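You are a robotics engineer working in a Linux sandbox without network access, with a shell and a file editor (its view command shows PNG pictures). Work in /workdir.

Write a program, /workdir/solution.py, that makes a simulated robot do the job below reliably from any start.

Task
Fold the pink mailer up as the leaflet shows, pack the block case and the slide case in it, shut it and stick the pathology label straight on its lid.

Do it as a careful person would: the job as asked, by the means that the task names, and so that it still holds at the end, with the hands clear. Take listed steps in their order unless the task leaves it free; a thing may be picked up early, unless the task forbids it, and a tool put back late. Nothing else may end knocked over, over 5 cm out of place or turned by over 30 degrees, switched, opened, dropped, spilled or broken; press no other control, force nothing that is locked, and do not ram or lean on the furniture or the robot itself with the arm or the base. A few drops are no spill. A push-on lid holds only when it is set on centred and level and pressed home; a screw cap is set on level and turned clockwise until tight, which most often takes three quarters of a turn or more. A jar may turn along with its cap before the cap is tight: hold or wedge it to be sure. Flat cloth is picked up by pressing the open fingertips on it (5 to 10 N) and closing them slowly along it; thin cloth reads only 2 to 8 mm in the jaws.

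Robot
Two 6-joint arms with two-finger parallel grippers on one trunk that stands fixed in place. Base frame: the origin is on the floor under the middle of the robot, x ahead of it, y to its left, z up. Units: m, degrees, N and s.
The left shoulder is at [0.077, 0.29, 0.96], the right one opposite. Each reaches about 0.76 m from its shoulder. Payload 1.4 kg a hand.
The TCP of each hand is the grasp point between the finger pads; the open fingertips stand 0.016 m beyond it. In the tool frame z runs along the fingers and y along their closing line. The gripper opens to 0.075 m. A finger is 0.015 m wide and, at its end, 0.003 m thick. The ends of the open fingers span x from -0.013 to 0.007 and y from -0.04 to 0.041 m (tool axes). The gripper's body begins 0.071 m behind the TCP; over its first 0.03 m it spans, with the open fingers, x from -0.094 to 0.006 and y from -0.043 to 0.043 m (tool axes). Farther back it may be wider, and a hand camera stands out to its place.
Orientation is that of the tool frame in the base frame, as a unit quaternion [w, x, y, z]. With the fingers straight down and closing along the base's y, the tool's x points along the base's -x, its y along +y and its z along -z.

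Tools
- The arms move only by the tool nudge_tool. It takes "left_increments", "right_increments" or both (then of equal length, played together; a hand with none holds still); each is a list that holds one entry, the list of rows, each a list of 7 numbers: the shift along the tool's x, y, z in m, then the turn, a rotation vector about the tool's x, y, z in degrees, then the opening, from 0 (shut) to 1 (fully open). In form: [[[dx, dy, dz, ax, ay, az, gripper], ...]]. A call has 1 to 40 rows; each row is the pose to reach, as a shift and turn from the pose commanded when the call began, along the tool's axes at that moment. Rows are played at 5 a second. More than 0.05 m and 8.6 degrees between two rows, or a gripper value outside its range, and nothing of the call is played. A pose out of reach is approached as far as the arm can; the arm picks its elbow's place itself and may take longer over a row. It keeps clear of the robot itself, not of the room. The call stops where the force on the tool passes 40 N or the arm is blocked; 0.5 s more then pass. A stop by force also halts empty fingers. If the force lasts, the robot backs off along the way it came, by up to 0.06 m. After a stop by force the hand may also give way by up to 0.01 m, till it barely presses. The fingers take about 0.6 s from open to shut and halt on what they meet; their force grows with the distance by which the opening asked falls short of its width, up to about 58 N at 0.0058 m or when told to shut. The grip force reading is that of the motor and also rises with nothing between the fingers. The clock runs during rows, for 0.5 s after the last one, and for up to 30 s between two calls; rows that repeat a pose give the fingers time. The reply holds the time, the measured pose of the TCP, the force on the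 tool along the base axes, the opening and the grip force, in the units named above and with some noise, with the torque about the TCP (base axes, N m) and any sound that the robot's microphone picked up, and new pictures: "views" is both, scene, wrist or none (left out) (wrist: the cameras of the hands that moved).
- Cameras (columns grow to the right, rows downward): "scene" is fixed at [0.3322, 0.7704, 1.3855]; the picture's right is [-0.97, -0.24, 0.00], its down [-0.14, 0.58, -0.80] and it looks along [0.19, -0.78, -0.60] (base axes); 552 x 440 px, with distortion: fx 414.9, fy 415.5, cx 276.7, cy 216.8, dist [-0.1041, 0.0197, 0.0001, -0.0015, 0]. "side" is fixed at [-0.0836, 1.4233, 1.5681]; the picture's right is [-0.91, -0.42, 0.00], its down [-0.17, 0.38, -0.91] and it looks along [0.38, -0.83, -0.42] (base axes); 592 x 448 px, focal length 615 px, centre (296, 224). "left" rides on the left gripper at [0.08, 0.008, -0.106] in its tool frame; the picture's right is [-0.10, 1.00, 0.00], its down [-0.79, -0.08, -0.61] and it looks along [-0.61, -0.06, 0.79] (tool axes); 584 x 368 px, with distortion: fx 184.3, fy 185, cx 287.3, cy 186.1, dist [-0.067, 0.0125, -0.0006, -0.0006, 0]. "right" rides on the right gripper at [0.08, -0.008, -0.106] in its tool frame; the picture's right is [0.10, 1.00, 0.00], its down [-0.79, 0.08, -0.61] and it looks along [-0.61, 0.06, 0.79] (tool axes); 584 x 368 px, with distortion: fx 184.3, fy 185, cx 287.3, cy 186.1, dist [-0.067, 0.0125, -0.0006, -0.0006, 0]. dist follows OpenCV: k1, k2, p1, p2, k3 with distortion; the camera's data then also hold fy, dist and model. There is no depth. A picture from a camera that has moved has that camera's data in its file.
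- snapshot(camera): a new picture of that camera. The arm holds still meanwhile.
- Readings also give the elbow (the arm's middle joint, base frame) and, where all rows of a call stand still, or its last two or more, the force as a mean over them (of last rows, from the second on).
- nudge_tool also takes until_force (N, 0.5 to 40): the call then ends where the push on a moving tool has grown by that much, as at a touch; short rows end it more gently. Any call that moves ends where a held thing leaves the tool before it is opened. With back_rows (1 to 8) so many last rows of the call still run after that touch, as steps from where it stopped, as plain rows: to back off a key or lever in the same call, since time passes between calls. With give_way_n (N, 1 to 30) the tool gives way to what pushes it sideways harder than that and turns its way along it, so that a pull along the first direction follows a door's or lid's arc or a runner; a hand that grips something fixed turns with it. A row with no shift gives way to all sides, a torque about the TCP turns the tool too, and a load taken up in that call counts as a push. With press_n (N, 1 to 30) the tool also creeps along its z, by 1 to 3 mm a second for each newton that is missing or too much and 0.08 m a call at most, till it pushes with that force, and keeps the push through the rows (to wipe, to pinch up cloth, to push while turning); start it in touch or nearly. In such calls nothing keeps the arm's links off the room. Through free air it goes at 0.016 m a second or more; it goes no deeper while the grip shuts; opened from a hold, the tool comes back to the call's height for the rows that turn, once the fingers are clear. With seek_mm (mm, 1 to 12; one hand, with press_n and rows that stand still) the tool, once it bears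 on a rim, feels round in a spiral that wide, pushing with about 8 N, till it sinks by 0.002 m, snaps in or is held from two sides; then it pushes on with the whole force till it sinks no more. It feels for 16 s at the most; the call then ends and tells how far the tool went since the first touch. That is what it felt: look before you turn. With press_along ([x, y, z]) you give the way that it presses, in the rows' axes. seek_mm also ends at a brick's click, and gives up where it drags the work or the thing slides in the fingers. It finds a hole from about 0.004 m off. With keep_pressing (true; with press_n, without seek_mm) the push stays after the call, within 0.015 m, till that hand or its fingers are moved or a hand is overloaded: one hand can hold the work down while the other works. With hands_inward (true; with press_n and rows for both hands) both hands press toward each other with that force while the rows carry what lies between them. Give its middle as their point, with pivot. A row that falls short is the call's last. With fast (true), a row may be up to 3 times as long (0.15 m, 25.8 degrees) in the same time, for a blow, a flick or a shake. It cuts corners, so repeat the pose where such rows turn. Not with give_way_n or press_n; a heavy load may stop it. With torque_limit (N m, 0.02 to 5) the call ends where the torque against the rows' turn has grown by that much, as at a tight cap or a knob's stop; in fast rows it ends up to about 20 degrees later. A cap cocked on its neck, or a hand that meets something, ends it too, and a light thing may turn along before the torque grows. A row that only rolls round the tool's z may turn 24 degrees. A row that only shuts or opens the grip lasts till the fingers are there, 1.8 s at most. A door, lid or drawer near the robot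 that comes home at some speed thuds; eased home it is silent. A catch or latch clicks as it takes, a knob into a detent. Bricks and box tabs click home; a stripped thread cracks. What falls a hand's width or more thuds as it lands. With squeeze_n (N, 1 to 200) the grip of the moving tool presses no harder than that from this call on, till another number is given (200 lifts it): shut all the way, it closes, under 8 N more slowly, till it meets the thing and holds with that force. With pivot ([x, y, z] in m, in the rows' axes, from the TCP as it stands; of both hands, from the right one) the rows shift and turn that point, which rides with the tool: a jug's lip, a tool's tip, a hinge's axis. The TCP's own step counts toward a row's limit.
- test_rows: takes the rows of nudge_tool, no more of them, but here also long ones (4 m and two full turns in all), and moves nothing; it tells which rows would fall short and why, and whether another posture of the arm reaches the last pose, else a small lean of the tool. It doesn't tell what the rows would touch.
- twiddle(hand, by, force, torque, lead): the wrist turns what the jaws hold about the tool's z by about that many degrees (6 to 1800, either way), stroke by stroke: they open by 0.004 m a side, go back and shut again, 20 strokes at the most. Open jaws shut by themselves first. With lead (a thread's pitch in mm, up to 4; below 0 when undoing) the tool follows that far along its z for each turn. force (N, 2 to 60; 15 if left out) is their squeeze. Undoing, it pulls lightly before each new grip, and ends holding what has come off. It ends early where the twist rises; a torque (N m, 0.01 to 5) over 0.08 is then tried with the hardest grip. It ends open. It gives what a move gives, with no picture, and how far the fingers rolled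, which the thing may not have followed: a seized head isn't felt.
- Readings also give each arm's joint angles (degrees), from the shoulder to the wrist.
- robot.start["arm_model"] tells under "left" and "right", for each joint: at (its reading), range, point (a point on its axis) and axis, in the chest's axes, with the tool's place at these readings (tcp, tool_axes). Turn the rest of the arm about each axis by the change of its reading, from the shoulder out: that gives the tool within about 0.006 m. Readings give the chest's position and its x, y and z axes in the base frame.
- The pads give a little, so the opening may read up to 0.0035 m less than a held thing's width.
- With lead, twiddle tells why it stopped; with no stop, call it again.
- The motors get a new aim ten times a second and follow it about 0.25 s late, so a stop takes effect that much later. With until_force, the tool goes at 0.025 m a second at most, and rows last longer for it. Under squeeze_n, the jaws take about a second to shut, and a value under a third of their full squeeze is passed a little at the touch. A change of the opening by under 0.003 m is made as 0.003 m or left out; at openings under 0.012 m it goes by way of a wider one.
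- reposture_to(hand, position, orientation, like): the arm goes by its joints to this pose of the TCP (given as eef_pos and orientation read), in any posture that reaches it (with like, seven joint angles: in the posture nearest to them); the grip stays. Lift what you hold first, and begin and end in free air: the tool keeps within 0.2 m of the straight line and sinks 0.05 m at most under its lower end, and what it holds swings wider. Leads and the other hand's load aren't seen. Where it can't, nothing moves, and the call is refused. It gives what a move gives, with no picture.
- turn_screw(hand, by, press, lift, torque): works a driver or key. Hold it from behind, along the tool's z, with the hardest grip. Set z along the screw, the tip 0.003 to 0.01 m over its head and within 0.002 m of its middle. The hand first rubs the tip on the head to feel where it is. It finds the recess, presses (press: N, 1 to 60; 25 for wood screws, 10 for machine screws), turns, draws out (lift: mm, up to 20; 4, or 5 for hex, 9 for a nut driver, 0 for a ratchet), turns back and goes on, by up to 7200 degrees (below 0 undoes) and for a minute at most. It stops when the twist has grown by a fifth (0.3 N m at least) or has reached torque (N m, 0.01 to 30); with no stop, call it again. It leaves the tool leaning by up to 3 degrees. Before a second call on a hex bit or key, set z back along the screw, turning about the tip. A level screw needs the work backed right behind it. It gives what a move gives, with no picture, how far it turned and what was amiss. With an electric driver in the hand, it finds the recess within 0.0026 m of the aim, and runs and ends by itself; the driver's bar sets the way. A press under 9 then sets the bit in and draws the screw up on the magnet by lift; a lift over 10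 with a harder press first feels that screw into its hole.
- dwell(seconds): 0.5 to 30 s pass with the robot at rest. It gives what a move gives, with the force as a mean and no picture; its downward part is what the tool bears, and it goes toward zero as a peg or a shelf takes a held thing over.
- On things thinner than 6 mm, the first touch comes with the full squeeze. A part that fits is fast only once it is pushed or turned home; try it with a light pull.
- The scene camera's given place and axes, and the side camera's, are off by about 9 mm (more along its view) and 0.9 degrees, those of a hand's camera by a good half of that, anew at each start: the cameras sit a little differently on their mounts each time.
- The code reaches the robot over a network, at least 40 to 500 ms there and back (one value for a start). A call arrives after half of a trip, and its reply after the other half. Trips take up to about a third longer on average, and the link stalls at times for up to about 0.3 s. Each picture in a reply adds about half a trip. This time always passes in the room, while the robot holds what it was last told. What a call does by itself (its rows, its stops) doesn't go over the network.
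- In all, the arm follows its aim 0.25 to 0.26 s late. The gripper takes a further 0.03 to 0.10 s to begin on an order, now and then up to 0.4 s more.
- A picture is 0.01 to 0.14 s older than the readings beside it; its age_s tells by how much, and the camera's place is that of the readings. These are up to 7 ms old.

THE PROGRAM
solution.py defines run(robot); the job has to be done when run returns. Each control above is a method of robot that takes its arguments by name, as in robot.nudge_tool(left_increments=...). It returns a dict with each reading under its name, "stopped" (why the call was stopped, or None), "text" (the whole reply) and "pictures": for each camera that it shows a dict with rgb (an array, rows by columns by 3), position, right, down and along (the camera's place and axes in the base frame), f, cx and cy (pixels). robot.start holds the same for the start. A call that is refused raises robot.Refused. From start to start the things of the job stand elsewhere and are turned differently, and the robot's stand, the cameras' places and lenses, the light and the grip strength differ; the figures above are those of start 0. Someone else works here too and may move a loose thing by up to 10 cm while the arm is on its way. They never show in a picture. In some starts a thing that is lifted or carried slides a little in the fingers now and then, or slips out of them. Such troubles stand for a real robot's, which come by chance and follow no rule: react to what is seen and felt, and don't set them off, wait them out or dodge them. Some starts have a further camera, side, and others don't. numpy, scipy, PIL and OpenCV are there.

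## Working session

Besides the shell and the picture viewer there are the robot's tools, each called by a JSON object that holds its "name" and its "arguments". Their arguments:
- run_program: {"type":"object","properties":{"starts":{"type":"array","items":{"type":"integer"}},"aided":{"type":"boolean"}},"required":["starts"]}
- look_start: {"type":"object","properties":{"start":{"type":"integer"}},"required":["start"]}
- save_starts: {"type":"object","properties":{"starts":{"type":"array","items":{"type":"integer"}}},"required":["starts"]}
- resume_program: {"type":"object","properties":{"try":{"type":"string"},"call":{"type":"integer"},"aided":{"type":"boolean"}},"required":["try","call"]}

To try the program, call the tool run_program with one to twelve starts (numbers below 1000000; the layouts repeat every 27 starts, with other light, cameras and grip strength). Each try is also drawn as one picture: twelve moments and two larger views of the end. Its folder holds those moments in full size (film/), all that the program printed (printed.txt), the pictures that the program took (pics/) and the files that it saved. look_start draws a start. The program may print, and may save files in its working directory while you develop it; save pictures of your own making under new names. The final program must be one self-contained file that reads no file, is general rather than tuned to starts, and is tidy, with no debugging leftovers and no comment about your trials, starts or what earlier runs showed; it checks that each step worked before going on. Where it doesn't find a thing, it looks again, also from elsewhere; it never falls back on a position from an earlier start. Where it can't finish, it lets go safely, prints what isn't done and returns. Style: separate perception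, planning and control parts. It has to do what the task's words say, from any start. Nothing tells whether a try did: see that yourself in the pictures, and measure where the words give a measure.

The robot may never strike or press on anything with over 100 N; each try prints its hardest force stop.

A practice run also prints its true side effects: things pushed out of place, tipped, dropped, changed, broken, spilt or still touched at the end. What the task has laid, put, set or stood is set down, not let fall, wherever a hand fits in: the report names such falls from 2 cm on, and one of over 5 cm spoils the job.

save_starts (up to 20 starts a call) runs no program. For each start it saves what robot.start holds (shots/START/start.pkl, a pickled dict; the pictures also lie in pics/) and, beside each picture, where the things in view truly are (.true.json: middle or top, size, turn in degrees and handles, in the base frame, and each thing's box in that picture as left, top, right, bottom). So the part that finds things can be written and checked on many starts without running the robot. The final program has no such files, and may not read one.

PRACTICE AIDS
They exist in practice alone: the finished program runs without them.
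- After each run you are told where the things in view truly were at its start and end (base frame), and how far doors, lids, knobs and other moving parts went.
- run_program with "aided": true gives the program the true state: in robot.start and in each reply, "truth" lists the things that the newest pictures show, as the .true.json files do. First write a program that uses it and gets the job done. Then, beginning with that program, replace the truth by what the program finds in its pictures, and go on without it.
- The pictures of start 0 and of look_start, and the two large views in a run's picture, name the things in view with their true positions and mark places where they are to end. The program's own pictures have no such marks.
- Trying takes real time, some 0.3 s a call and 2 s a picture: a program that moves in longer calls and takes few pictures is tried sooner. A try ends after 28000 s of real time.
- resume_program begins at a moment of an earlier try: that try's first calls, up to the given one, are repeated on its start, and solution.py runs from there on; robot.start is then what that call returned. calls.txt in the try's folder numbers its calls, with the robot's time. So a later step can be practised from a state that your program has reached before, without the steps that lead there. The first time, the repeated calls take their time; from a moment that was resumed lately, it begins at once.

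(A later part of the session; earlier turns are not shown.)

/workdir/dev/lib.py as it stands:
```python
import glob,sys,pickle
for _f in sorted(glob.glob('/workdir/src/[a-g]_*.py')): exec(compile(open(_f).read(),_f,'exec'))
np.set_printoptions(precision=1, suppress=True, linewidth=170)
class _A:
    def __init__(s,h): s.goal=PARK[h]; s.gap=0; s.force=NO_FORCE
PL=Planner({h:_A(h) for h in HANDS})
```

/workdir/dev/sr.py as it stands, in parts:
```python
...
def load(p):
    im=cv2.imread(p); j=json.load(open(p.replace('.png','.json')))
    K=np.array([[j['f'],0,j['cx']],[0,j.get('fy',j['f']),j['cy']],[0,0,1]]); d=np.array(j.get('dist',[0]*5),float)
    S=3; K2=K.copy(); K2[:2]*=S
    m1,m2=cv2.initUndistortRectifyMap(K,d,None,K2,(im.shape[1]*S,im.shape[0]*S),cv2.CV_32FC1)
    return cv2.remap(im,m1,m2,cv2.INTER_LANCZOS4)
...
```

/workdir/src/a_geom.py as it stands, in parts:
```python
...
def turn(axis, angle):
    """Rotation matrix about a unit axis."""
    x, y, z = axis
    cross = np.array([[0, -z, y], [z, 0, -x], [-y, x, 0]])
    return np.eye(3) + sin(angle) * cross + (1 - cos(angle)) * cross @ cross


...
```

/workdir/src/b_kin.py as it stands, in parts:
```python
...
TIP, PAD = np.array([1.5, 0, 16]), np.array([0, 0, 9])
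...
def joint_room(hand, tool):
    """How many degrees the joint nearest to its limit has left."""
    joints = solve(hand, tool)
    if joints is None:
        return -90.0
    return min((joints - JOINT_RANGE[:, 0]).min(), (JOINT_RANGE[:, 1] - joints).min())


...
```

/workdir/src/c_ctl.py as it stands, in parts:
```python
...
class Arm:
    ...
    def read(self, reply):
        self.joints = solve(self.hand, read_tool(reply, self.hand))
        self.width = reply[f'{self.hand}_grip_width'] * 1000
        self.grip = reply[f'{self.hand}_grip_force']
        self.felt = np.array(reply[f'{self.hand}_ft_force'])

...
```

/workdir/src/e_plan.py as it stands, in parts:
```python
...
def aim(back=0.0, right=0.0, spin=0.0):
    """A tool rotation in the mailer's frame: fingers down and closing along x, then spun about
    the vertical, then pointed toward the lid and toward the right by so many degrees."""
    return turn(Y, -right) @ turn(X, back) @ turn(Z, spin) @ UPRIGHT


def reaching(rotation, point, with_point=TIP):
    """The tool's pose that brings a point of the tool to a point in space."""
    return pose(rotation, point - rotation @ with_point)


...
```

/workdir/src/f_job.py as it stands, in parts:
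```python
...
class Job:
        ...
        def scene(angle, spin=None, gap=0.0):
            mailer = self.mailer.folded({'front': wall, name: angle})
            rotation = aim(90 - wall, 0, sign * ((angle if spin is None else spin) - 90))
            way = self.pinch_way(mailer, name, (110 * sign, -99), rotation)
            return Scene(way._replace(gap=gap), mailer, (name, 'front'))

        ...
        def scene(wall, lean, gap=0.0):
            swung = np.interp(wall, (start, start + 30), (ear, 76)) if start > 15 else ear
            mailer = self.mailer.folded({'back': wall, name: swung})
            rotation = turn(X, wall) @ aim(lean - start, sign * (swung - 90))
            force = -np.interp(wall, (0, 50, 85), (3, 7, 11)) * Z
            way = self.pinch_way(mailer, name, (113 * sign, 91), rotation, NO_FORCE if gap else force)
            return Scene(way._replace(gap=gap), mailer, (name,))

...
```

{"name": "resume_program", "arguments": {"try": "044_start20", "call": 157, "aided": true}}

```text
start 20: the program ran to its end; ended at 435 s after 27 calls; force stops 0; side effects: none; picture: runs/046_start20/film.png
truly, at the start (base frame, m): pink mailer middle [0.389, 0.033, 0.741], turned -87.0 degrees; block case middle [0.563, -0.236, 0.758], turned -87.0 degrees; pink mailer inside top [0.393, 0.034, 0.743], turned -87.0 degrees; slide case middle [0.491, -0.24, 0.757], turned -87.0 degrees; pathology label middle [0.664, -0.231, 0.823], turned -87.0 degrees; pink mailer front wall middle [0.306, 0.029, 0.741], turned to 0.0 degrees (shut 90.0, open 0.0); pink mailer left front ear middle [0.303, 0.132, 0.741], turned to -0.0 degrees (shut 90.0, open 0.0); pink mailer right front ear middle [0.312, -0.073, 0.741], turned to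 -0.0 degrees (shut 90.0, open 0.0); pink mailer left outer wall middle [0.384, 0.148, 0.741], turned to -0.0 degrees (shut 90.0, open 0.0); pink mailer right outer wall middle [0.395, -0.081, 0.741], turned to -0.0 degrees (shut 90.0, open 0.0); pink mailer right inner wall middle [0.398, -0.15, 0.741], turned to -0.0 degrees (shut 90.0, open 0.0); pink mailer left wall top middle [0.382, 0.183, 0.741], turned to -0.0 degrees (shut 90.0, open 0.0); pink mailer right wall top middle [0.396, -0.116, 0.741], turned to -0.0 degrees (shut 90.0, open 0.0); pink mailer back wall middle [0.472, 0.037, 0.741], turned to -0.0 degrees (shut 90.0, open 0.0); pink mailer left inner wall middle [0.38, 0.217, 0.741], turned to -0.0 degrees (shut 90.0, open 0.0); pink mailer left back ear middle [0.466, 0.14, 0.741], turned to 0.0 degrees (shut 90.0, open 0.0)
truly, at the end (base frame, m): pink mailer middle [0.408, 0.065, 0.741], turned -92.0 degrees; block case middle [0.563, -0.236, 0.758], turned -87.0 degrees; slide case middle [0.491, -0.24, 0.757], turned -87.0 degrees; pathology label middle [0.664, -0.231, 0.823], turned -87.0 degrees; dispatch board middle [0.613, -0.233, 0.744], turned -87.0 degrees; label feeder middle [0.704, -0.229, 0.785], turned -87.0 degrees; pink mailer left lid wing middle [0.464, 0.159, 0.854], turned to 0.4 degrees (shut 90.0, open 0.0); pink mailer left wall top middle [0.41, 0.145, 0.805], turned to 79.3 degrees (shut 90.0, open 0.0); pink mailer left front ear middle [0.381, 0.146, 0.772], turned to 89.5 degrees (shut 90.0, open 0.0); pink mailer left outer wall middle [0.41, 0.149, 0.773], turned to 89.6 degrees (shut 90.0, open 0.0); pink mailer left inner wall middle [0.41, 0.142, 0.775], turned to 100.0 degrees (shut 90.0, open 0.0); pink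 mailer right lid wing middle [0.459, -0.031, 0.854], turned to 0.2 degrees (shut 90.0, open 0.0); pink mailer tuck flap middle [0.463, 0.064, 0.932], turned to 0.0 degrees (shut 90.0, open 0.0); pink mailer front wall middle [0.356, 0.067, 0.773], turned to 89.1 degrees (shut 90.0, open 0.0); pink mailer lid middle [0.461, 0.064, 0.854], turned to 0.1 degrees (shut 90.0, open 0.0); pink mailer right wall top middle [0.406, -0.015, 0.805], turned to 84.0 degrees (shut 90.0, open 0.0)
truly, parts that move: pink mailer front wall turns from 90 (shut) to 0 (open) degrees: 0 at the start, 0 to 89.1 on the way, 89.1 at the end; pink mailer left front ear turns from 90 (shut) to 0 (open) degrees: -0 at the start, -0 to 94.5 on the way, 89.5 at the end; pink mailer right front ear turns from 90 (shut) to 0 (open) degrees: -0 at the start, -0 to 89.8 on the way, 89.5 at the end; pink mailer left outer wall turns from 90 (shut) to 0 (open) degrees: -0 at the start, -0 to 90.4 on the way, 89.6 at the end; pink mailer right outer wall turns from 90 (shut) to 0 (open) degrees: -0 at the start, -0 to 90.3 on the way, 89.6 at the end; pink mailer right inner wall turns from 90 (shut) to 0 (open) degrees: -0 at the start, -0 to 95.6 on the way, 95.3 at the end; pink mailer left wall top turns from 90 (shut) to 0 (open) degrees: -0 at the start, -0 to 89.4 on the way, 79.3 at the end; pink mailer right wall top turns from 90 (shut) to 0 (open) degrees: -0 at the start, -0 to 85.2 on the way, 84 at the end
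   choose 11 [30] (1, array([148.,  58.,  20.,  81.,  14.,  32.,  11.]))
160 392s roll (90, 45) L[-81.8 -3.8 99.1] e[0.5 -2.6 -4.5] F[-2.6 -1.4 1.4] w60.0 M(407 66 2|-92 t0) F=88 B=87? RFE=90 RBE=90 RO=90 RT=85 RI=96 LFE=94 LBE=77? LO=90 LT=30 LI=13
162 395s roll (90, 125) L[-70.3 -5.6 42.7] e[-7.2 -4.4 -4.2] F[0.6 0.5 1.8] w45.7 M(407 66 1|-92 t0) F=89 B=87? RFE=90 RBE=90 RO=90 RT=85 RI=96 LFE=92 LBE=90 LO=88 LT=89 LI=40
164 398s roll (90, 178) L[-79.7 -4.7 29.2] e[0.0 -2.4 6.6] F[2.1 -5.6 14.9] w14.7 M(408 66 1|-92 t0) F=89 B=87? RFE=90 RBE=90 RO=90 RT=85 RI=96 LFE=90 LBE=90 LO=90 LT=74 LI=96
   >> 166 heard: click
gap 7.6 grip 7.5 166 402s dragged L[-80.9 -5.1 28.1] e[-1.8 -0.8 -0.7] F[-0.6 -5.1 11.9] w9.5 M(408 66 1|-92 t0) F=89 B=87? RFE=90 RBE=90 RO=90 RT=85 RI=95 LFE=90 LBE=90 LO=90 LT=80 LI=101
== checkpoint box call 167 403s M(408 66 1|-92 t0) F=89 B=87? RFE=90 RBE=90 RO=90 RT=85 RI=95 LFE=90 LBE=90 LO=90 LT=80 LI=101
169 406s free L[-78.1 -42.6 99.1] e[2.0 1.7 1.2] F[0.5 1.1 -0.5] w23.5 M(408 66 1|-92 t0) F=89 B=88 RFE=90 RBE=90 RO=90 RT=85 RI=95 LFE=89 LBE=90? LO=90 LT=79 LI=100
171 410s free R[81.0 -38.2 76.2] e[-2.7 2.9 -0.5] F[1.2 1.0 0.2] w24.5 M(408 65 1|-92 t0) F=89 B=88? RFE=90 RBE=89 RO=90 RT=84 RI=95 LFE=90 LBE=90? LO=90 LT=79 LI=100
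== checkpoint free call 174 416s M(408 65 1|-92 t0) F=89 B=89 RFE=90 RBE=89? RO=90? RT=84 RI=95? LFE=90 LBE=90? LO=90 LT=79 LI=100
```

```bash
cd /workdir; ls runs/046_start20/pics | grep png | tail -7; python3 - <<'EOF'
import cv2,glob,numpy as np
fs=sorted(glob.glob('runs/046_start20/pics/*right.png'))[-5:]+sorted(glob.glob('runs/046_start20/pics/*scene.png'))[-1:]
ims=[]
for f in fs:
    im=cv2.imread(f)
    if 'right' in f: im=im[::-1,::-1][60:330,110:470]
    else: im=im[150:420,130:490]
    ims.append(cv2.resize((255*(im/255.)**.7).astype(np.uint8),None,fx=2,fy=2,interpolation=cv2.INTER_CUBIC))
cv2.imwrite('v/a.png',np.vstack([np.hstack(ims[i:i+2]) for i in (0,2,4)]))
EOF
python3 -c "
import json,glob
for f in sorted(glob.glob('/workdir/shots/20/pics/*.true.json')):
    print([ (t['name'],t['centre'],t['size']) for t in json.load(open(f))['things'] if 'mailer' not in t['name']])"
```

```text
218_right.png
221_scene.png
223_right.png
225_right.png
227_right.png
229_right.png
231_right.png
[('block case', [0.563, -0.236, 0.758], [0.072, 0.046, 0.02]), ('slide case', [0.491, -0.24, 0.757], [0.084, 0.032, 0.018]), ('pathology label', [0.664, -0.231, 0.823], [0.06, 0.085, 0.0])]
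[('block case', [0.563, -0.236, 0.758], [0.072, 0.046, 0.02]), ('slide case', [0.491, -0.24, 0.757], [0.084, 0.032, 0.018]), ('pathology label', [0.664, -0.231, 0.823], [0.06, 0.085, 0.0])]
[('block case', [0.563, -0.236, 0.758], [0.072, 0.046, 0.02]), ('slide case', [0.491, -0.24, 0.757], [0.084, 0.032, 0.018]), ('pathology label', [0.664, -0.231, 0.823], [0.06, 0.085, 0.0])]
[('block case', [0.563, -0.236, 0.758], [0.072, 0.046, 0.02]), ('slide case', [0.491, -0.24, 0.757], [0.084, 0.032, 0.018]), ('pathology label', [0.664, -0.231, 0.823], [0.06, 0.085, 0.0])]
```

View /workdir/v/a.png

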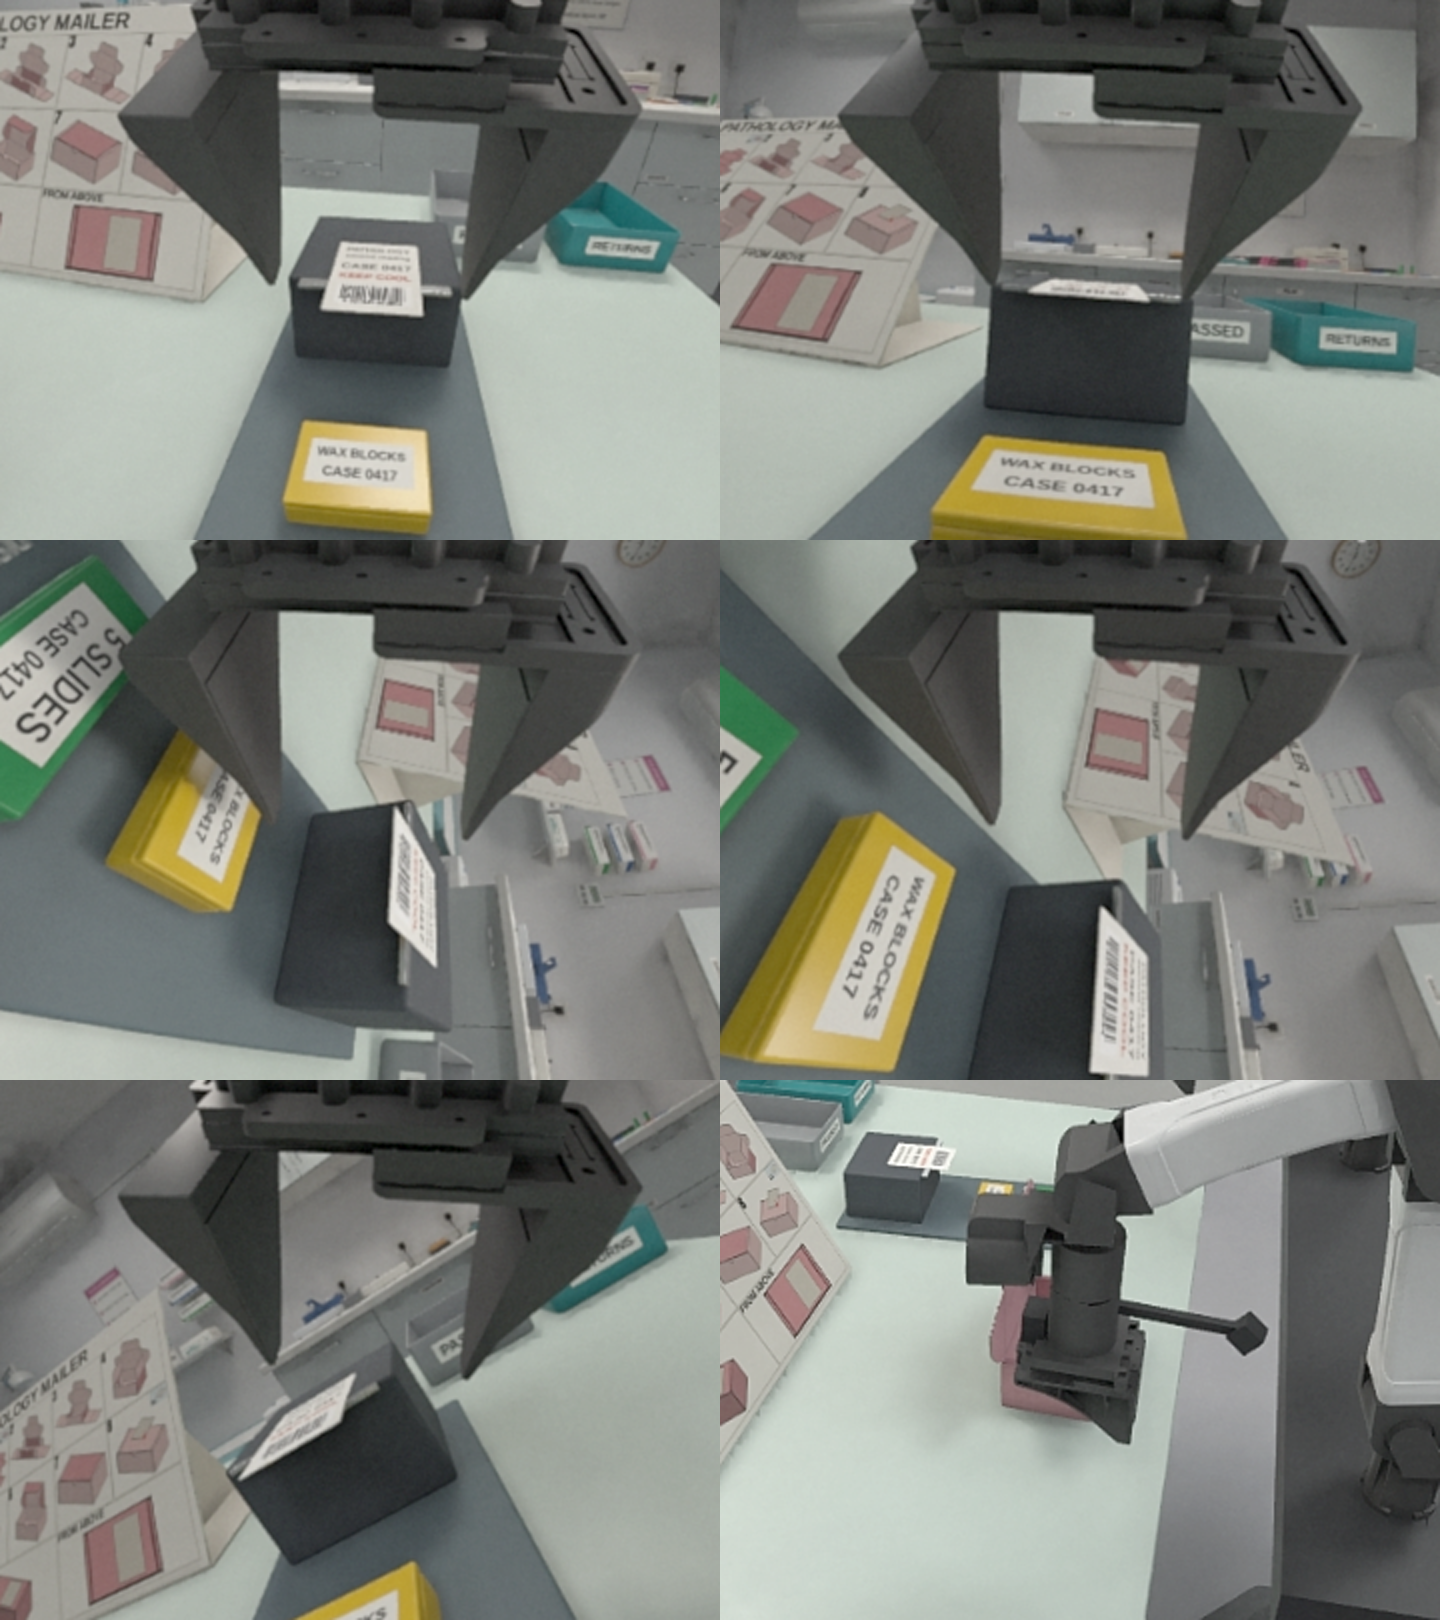

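```bash
cd /workdir && cat > /tmp/t.py <<'EOF'
exec(open('/workdir/dev/lib.py').read())
import json
for n in (1,9,26,16,10,24,6,20,2,4,19,7):
    t={x['name']:x for x in json.load(open(f'/workdir/shots/{n}/pics/000_scene.true.json'))['things']}
    o=[]
    for k in ('slide case','block case'):
        c=np.array(t[k]['centre'])*1e3; Q=turn(Z,t[k]['yaw']+90)
        o.append([round(min(joint_room('right',reaching(Q@aim(30,tau),c+(0,0,4+dz),PAD)) for dz in (0,35))) for tau in (0,5,10)])
    k='pathology label'; c=np.array(t[k]['centre'])*1e3; Q=turn(Z,t[k]['yaw'])
    o.append([[round(f('right',T)) if joint_room('right',T)>-6 else -99 for f in (joint_room,off_trunk)] for T in [reaching(Q@aim(p,0,90),c+Q@(0,-35-b,0),PAD) for p,b in ((60,0),(75,0),(75,60),(85,0),(85,40))]])
    print(n,np.round(c[:2]),*o)
print()
for xc in (380,410,450):
  Q=turn(Z,-90)
  print(xc,[[round(f('right',T)) if joint_room('right',T)>-6 else -99 for f in (joint_room,off_trunk)] for T in [reaching(Q@aim(p,0,90),np.array([xc-35-b,45,812]),PAD) for p,b in ((45,0),(55,0),(55,30),(65,0),(65,30),(75,0))]])
EOF
python3 /tmp/t.py
```

```text
1 [ 738. -233.] [28, 38, 38] [-90, -90, 6] [[38, 305], [33, 296], [31, 236], [26, 298], [18, 258]]
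9 [ 736. -141.] [31, 42, 52] [-90, -90, 0] [[43, 307], [38, 297], [39, 238], [31, 299], [28, 260]]
26 [ 723. -209.] [39, 48, 49] [-90, 5, 27] [[43, 295], [36, 287], [35, 228], [27, 289], [20, 249]]
16 [ 712. -142.] [42, 51, 56] [-90, 10, 29] [[47, 284], [39, 275], [40, 215], [31, 277], [24, 237]]
10 [ 694. -285.] [17, 16, 16] [-90, 9, 18] [[29, 254], [28, 245], [16, 185], [11, 246], [3, 206]]
24 [ 683. -141.] [47, 55, 55] [17, 33, 44] [[47, 253], [38, 243], [34, 184], [24, 245], [17, 206]]
6 [ 677. -298.] [26, 26, 26] [14, 26, 26] [[33, 242], [26, 233], [15, 173], [9, 234], [1, 194]]
20 [ 664. -231.] [26, 26, 26] [18, 26, 26] [[34, 225], [25, 216], [14, 156], [8, 217], [0, 177]]
2 [ 571. -110.] [54, 54, 50] [49, 50, 50] [[48, 137], [24, 126], [18, 67], [4, 127], [-2, 88]]
4 [ 566. -223.] [32, 32, 32] [31, 31, 31] [[38, 129], [9, 119], [-3, 59], [-99, -99], [-99, -99]]
19 [ 566. -179.] [35, 35, 35] [34, 34, 34] [[39, 128], [11, 118], [1, 58], [-99, -99], [-99, -99]]
7 [ 574. -137.] [51, 51, 49] [47, 47, 48] [[46, 140], [21, 129], [14, 70], [2, 131], [-5, 91]]

380 [[47, 43], [38, 16], [36, 10], [28, -16], [26, -12], [20, -28]]
410 [[49, 49], [39, 17], [38, 16], [31, -18], [28, -16], [23, -27]]
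450 [[51, 71], [42, 40], [40, 21], [34, 16], [32, -11], [27, 9]]
```

```bash
cd /workdir && wc -l src/*.py dev/*.py && cat mk
```

```text
   193 src/a_geom.py
   138 src/b_kin.py
   147 src/c_ctl.py
   216 src/e_plan.py
   320 src/f_job.py
    62 src/h.py
    14 dev/an1.py
    16 dev/an2.py
    25 dev/an3.py
    17 dev/an4.py
    34 dev/an5.py
    31 dev/apart.py
    16 dev/apart2.py
    30 dev/apart3.py
    22 dev/apart4.py
     7 dev/apart5.py
    13 dev/apart6.py
    43 dev/base0.py
    23 dev/carve.py
    12 dev/e1.py
    19 dev/e10.py
    21 dev/e2.py
    12 dev/e3.py
    21 dev/e4.py
    16 dev/e5.py
    13 dev/e6.py
    20 dev/e7.py
    33 dev/e8.py
    19 dev/e9.py
    36 dev/fake.py
    15 dev/film.py
    45 dev/flat0.py
    20 dev/geom.py
    24 dev/kin0.py
    21 dev/lay.py
     6 dev/lib.py
    10 dev/m1.py
    14 dev/m2.py
    84 dev/mot0.py
    35 dev/rect.py
    36 dev/sr.py
  1899 total
#!/bin/bash
# ./mk main.py : builds solution.py from the modules, the harness and a main
cd /workdir; cat src/[a-g]_*.py src/h.py $1 > solution.py; python3 -m py_compile solution.py
```

```bash
cd /workdir && cat src/a_geom.py src/b_kin.py
```

```text
"""Fold a mailer, pack two cases in it, shut it and label it.

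Lengths are in mm and angles in degrees; metres occur only where the robot is spoken to.
The mailer's frame has x to its right, y toward its lid and z up from the table.
"""
import re
from collections import namedtuple
from itertools import product

import cv2
import numpy as np
from scipy.ndimage import map_coordinates
from scipy.optimize import least_squares
from scipy.spatial import cKDTree
from scipy.spatial.transform import Rotation

# ----------------------------------------------------------------------------------------------
# Geometry
# ----------------------------------------------------------------------------------------------

X, Y, Z = np.eye(3)


class Failure(Exception):
    """A step could not be done."""


def sin(angle):
    return np.sin(np.radians(angle))


def cos(angle):
    return np.cos(np.radians(angle))


def unit(vector):
    return vector / np.maximum(np.linalg.norm(vector, axis=-1, keepdims=True), 1e-9)


def wrap(angle, period=360):
    return (angle + period / 2) % period - period / 2


def turn(axis, angle):
    """Rotation matrix about a unit axis."""
    x, y, z = axis
    cross = np.array([[0, -z, y], [z, 0, -x], [-y, x, 0]])
    return np.eye(3) + sin(angle) * cross + (1 - cos(angle)) * cross @ cross


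def pose(rotation=np.eye(3), position=(0, 0, 0)):
    matrix = np.eye(4)
    matrix[:3, :3], matrix[:3, 3] = rotation, position
    return matrix


def inverse(matrix):
    return pose(matrix[:3, :3].T, -matrix[:3, :3].T @ matrix[:3, 3])


def apply(matrix, points):
    return np.asarray(points, float) @ matrix[:3, :3].T + matrix[:3, 3]


def shifted(matrix, shift):
    return pose(matrix[:3, :3], matrix[:3, 3] + shift)


def to_twist(matrix):
    return np.r_[matrix[:3, 3], Rotation.from_matrix(matrix[:3, :3]).as_rotvec(degrees=True)]


def from_twist(twist):
    return pose(turn(unit(np.asarray(twist[3:], float)), np.linalg.norm(twist[3:])), twist[:3])


def blend(start, end, share):
    return start @ from_twist(to_twist(inverse(start) @ end) * share)


def apart(first, second):
    """Distance and angle between two poses."""
    twist = to_twist(inverse(first) @ second)
    return np.linalg.norm(twist[:3]), np.linalg.norm(twist[3:])


def flat_pose(x, y, yaw, z):
    return pose(turn(Z, yaw), (x, y, z))


def yaw_of(matrix):
    return np.degrees(np.arctan2(matrix[1, 0], matrix[0, 0]))


def outline_distance(outline, points):
    """Distance in the plane from points to a polygon, negative inside it."""
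    edges = np.roll(outline, -1, 0) - outline
    offsets = points[:, None] - outline
    along = np.clip((offsets * edges).sum(2) / (edges ** 2).sum(1), 0, 1)
    distance = np.linalg.norm(offsets - along[..., None] * edges, axis=2).min(1)
    spans = (offsets[..., 1] >= 0) != (offsets[..., 1] >= edges[:, 1])
    left = (edges[:, 0] * offsets[..., 1] > edges[:, 1] * offsets[..., 0]) == (edges[:, 1] > 0)
    return np.where((spans & left).sum(1) % 2, -distance, distance)


# ----------------------------------------------------------------------------------------------
# The mailer
# ----------------------------------------------------------------------------------------------

CARD = 3.0
HALF_CARD = CARD / 2
SIDES = {'right': 1, 'left': -1}
Panel = namedtuple('Panel', 'parent hinge outward outline')


def build_panels():
    """Every panel as it lies in the flat blank, parents first."""
    panels = {}

    def add(name, parent, hinge, outward, outline, flip=(1, 1)):
        panels[name] = Panel(parent, np.r_[np.multiply(hinge, flip), HALF_CARD],
                             np.r_[np.multiply(outward, flip), 0], np.multiply(outline, flip) * 1.0)

    def both_halves(half):
        return half + [(-x, y) for x, y in reversed(half)]

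    add('floor', None, (0, 0), (0, 1), both_halves([(83.3, -51.5), (83.3, 51.5)]))
    add('front', 'floor', (0, -51.5), (0, -1),
        both_halves([(80, -51.5), (80, -114.5), (10.5, -114.5), (8.5, -108.5), (3.5, -105)]))
    add('back', 'floor', (0, 51.5), (0, 1), both_halves([(80, 51.5), (80, 114.5)]))
    add('lid', 'back', (0, 114.5), (0, 1), both_halves([(72.3, 114.5), (72.3, 214)]))
    add('tuck', 'lid', (0, 214), (0, 1),
        both_halves([(68.3, 214), (68.3, 250), (66, 259), (58, 267.5), (48, 270.3)]))
    for side, sign in SIDES.items():
        for wall, flip in (('front', -1), ('back', 1)):
            add(f'{side} {wall} ear', wall, (80, 83), (1, 0),
                [(80, 54.5), (124, 54.5), (128.3, 58), (128.3, 95.5), (104, 111), (80, 111.5)],
                (sign, flip))
        add(f'{side} outer', 'floor', (83.3, 0), (1, 0),
            [(83.3, -52), (146.3, -52), (146.3, 52), (83.3, 52)], (sign, 1))
        add(f'{side} top', f'{side} outer', (146.3, 0), (1, 0),
            [(146.3, -48.8), (153.1, -48.8), (153.1, 48.8), (146.3, 48.8)], (sign, 1))
        add(f'{side} inner', f'{side} top', (153.1, 0), (1, 0),
            [(153.1, -48.8), (215, -45.5), (215, 45.5), (153.1, 48.8)], (sign, 1))
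        add(f'{side} wing', 'lid', (72.3, 170), (1, 0),
            [(72.3, 117), (80, 118.5), (92, 123.5), (103, 131), (116, 145), (126.5, 160),
             (126.5, 187.5), (72.3, 206.4)], (sign, 1))
    return panels


PANELS = build_panels()
CREASES = [name for name in PANELS if name != 'floor']


class Mailer:
    """Where the mailer stands and how far each crease is folded."""

    def __init__(self, place, angles=None):
        self.place = place
        self.angles = dict(angles or dict.fromkeys(CREASES, 0.0))

    def folded(self, angles):
        return Mailer(self.place, {**self.angles, **angles})

    def frames(self):
        """For each panel, the pose that takes it from the flat blank to the base frame."""
        frames = {'floor': self.place}
        for name in CREASES:
            parent, hinge, (x, y, _), _ = PANELS[name]
            rotation = turn((y, -x, 0), self.angles[name])
            frames[name] = frames[parent] @ pose(rotation, hinge - rotation @ hinge)
        return frames

    def point(self, name, x, y, z=HALF_CARD):
        """A point given in the flat blank, where it now is."""
        return apply(self.frames()[name], (x, y, z))

    def distance(self, points, skip=()):
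        """The least distance from some points to the card."""
        least = np.inf
        for name, frame in self.frames().items():
            if name in skip:
                continue
            outline = PANELS[name].outline
            local = apply(inverse(frame), points) - (0, 0, HALF_CARD)
            beside = np.maximum(outline.min(0) - local[:, :2], local[:, :2] - outline.max(0))
            local = local[np.maximum(beside.max(1), abs(local[:, 2])) < min(least, 40)]
            if len(local):
                beside = np.maximum(outline_distance(outline, local[:, :2]), 0)
                least = min(least, np.hypot(beside, local[:, 2]).min())
        return min(least - HALF_CARD, 40)


# ----------------------------------------------------------------------------------------------
# The arms
# ----------------------------------------------------------------------------------------------

HANDS = ('left', 'right')
OTHER = {'left': 'right', 'right': 'left'}
DOWN = np.diag([-1.0, 1, -1])
JOINT_RANGE = np.array([[-148, 173], [-88, 118], [22, 175], [-88, 88], [2, 178], [-118, 118]])
JOINT_PLAY = np.array([0.37, 1.2, 0.8, 0.75, 0.68, 0.73])
JOINT_STIFFNESS = np.array([80, 80, 80, 10, 10, 10]) * 1000.0
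TIP_STIFFNESS = 0.22
UPPER_ARM, FOREARM, WRIST_LINK = np.array([0, 0, 264]), np.array([245, 0, 60]), np.array([0, 0, -74])
WRIST_TO_TCP = np.array([44, 0, 166.4])
STROKE = 75.0
TIP, PAD = np.array([1.5, 0, 16]), np.array([0, 0, 9])
FINGER_Z = np.array([-60, -54, -48, -36, -24, -12, 0, 16])
FINGER_BACK = np.array([-94, -90, -74, -52, -40, -28, -16, -4])
FINGER_THICKNESS = np.array([25, 23, 21, 15, 11, 7, 4, 2.5])
FOREARM_SPHERES = np.linspace((-231, 0, 37), (17, 0, 0), 8)
WRIST_SPHERES = np.array([(68, 0, -11), (69, 0, 17), (30, 0, -9), (-5, 0, -1), (-41, 0, 7)])
HAND_SPHERES = np.array([(-3, 0, 25), (126, 0, 42), (125, 0, 62), (-45, 0, 114), (2, 0, 111), (49, 0, 108)])
RADII = np.array([47] * 8 + [31, 31, 27, 27, 27] + [30, 5, 5, 10, 10, 10])
TRUNK_BLOCKS = ((198, 285, 858), (80, 210, 1400))


def shoulder(hand):
    return np.array([60, -300 * SIDES[hand], 960])


def links(hand, joints):
    """The elbow, the two wrist joints and the tool's rotation."""
    sign = -SIDES[hand]
    swing = turn(Z, -sign * joints[0])
    pitch = swing @ turn(Y, joints[1] + joints[2] + joints[3] - 180)
    elbow = shoulder(hand) + swing @ (20 * X + turn(Y, joints[1]) @ UPPER_ARM)
    wrist = elbow + swing @ turn(Y, joints[1] + joints[2] - 90) @ FOREARM
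    rotation = pitch @ turn(X, sign * (joints[4] - 90)) @ turn(Z, sign * joints[5]) @ DOWN
    return elbow, wrist, wrist + pitch @ WRIST_LINK, rotation


def forward(hand, joints):
    _, _, wrist, rotation = links(hand, joints)
    return pose(rotation, wrist + rotation @ WRIST_TO_TCP)


def solve(hand, tool):
    """The joint angles for a pose of the tool, or None beyond the arm's length."""
    sign = -SIDES[hand]
    wrist = apply(tool, -WRIST_TO_TCP) - shoulder(hand)
    swing = np.degrees(np.arctan2(wrist[1], wrist[0]))
    back = turn(Z, -swing)
    rest = back @ tool[:3, :3] @ DOWN
    pitch, tilt, roll = np.degrees([np.arctan2(rest[0, 2], rest[2, 2]),
                                    -np.arcsin(np.clip(rest[1, 2], -1, 1)),
                                    np.arctan2(rest[1, 0], rest[1, 1])])
    x, _, z = back @ wrist - 20 * X - turn(Y, pitch) @ WRIST_LINK
    upper, fore = np.linalg.norm(UPPER_ARM), np.linalg.norm(FOREARM)
    cosine = (x * x + z * z - upper ** 2 - fore ** 2) / (2 * upper * fore)
    if abs(cosine) > 1:
        return None
    bend = np.arccos(cosine)
    lift = np.degrees(np.arctan2(x, z) - np.arctan2(fore * np.sin(bend), upper + fore * cosine))
    elbow = np.degrees(bend + np.arctan2(FOREARM[2], FOREARM[0]))
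    return np.array([-sign * swing, lift, elbow, pitch + 180 - lift - elbow,
                     90 + sign * tilt, sign * roll])


def joint_room(hand, tool):
    """How many degrees the joint nearest to its limit has left."""
    joints = solve(hand, tool)
    if joints is None:
        return -90.0
    return min((joints - JOINT_RANGE[:, 0]).min(), (JOINT_RANGE[:, 1] - joints).min())


def tip_jacobian(hand, joints):
    """The fingertips' shift for each radian of each joint."""
    tip = apply(forward(hand, joints), TIP)
    steps = [apply(forward(hand, joints + 0.01 * row), TIP) - tip for row in np.eye(6)]
    return np.array(steps).T / np.radians(0.01)


def finger_cloud():
    points = []
    for z in np.arange(16, -60, -5.0):
        back, thickness = np.interp(z, FINGER_Z, FINGER_BACK), np.interp(z, FINGER_Z, FINGER_THICKNESS)
        for x in np.linspace(back, 7, int((7 - back) / 7) + 2):
            points += [(x, 0, z), (x, thickness, z)]
    return np.array(points)


def body_cloud():
    palm = [(x, y, z) for x in np.linspace(-95, 8, 12) for y in np.linspace(-44, 44, 10)
            for z in (-60, -74, -88, -101) if z == -60 or abs(y) == 44 or x in (-95, 8)]
    wrist = [(-44 + 32 * cos(a), 32 * sin(a), z) for a in range(0, 360, 30) for z in range(-110, -200, -14)]
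    camera = [(x, y, z) for x in (68, 81, 94) for y in (-22, -8, 8, 22) for z in (-92, -110, -128)]
    stalk = [(x, 0, -125) for x in range(-10, 68, 10)]
    return np.array(palm + wrist + camera + stalk, float)


FINGER_CLOUD, BODY_CLOUD = finger_cloud(), body_cloud()


def hand_cloud(gap):
    """Points on the hand's surface in the tool frame, with the jaws that far apart."""
    finger = FINGER_CLOUD + (0, gap / 2, 0)
    return np.vstack([finger, finger * (1, -1, 1), BODY_CLOUD])


def arm_spheres(hand, tool):
    """Centres of the spheres by which the robot keeps its forearm, wrist and hand clear."""
    joints = solve(hand, tool)
    _, pitch, yaw, rotation = links(hand, joints)
    swing = turn(Z, SIDES[hand] * joints[0])
    forearm = pose(swing @ turn(Y, joints[1] + joints[2] - 90), pitch)
    wrist = pose(swing @ turn(Y, joints[1:4].sum() - 180), yaw)
    return np.vstack([apply(forearm, FOREARM_SPHERES), apply(wrist, WRIST_SPHERES),
                      apply(pose(rotation, yaw), HAND_SPHERES)])


def arms_apart(tools):
    """The room left before the robot would hold one arm off the other."""
    left, right = (arm_spheres(hand, tools[hand]) for hand in HANDS)
    return (np.linalg.norm(left[:, None] - right, axis=2) - RADII[:, None] - RADII).min()


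def off_trunk(hand, tool):
    """The room left before the robot would hold an arm off its trunk."""
    centres = arm_spheres(hand, tool)[len(FOREARM_SPHERES):]
    x, y, z = centres.T
    return min((np.linalg.norm(np.maximum([x - front, abs(y) - half_width, z - top], 0), axis=0)
                - RADII[len(FOREARM_SPHERES):]).min() for front, half_width, top in TRUNK_BLOCKS)


def yielding(hand, joints, force):
    """How far the joints give way when the fingertips exert a force."""
    return np.degrees(tip_jacobian(hand, joints).T @ force / JOINT_STIFFNESS)
```

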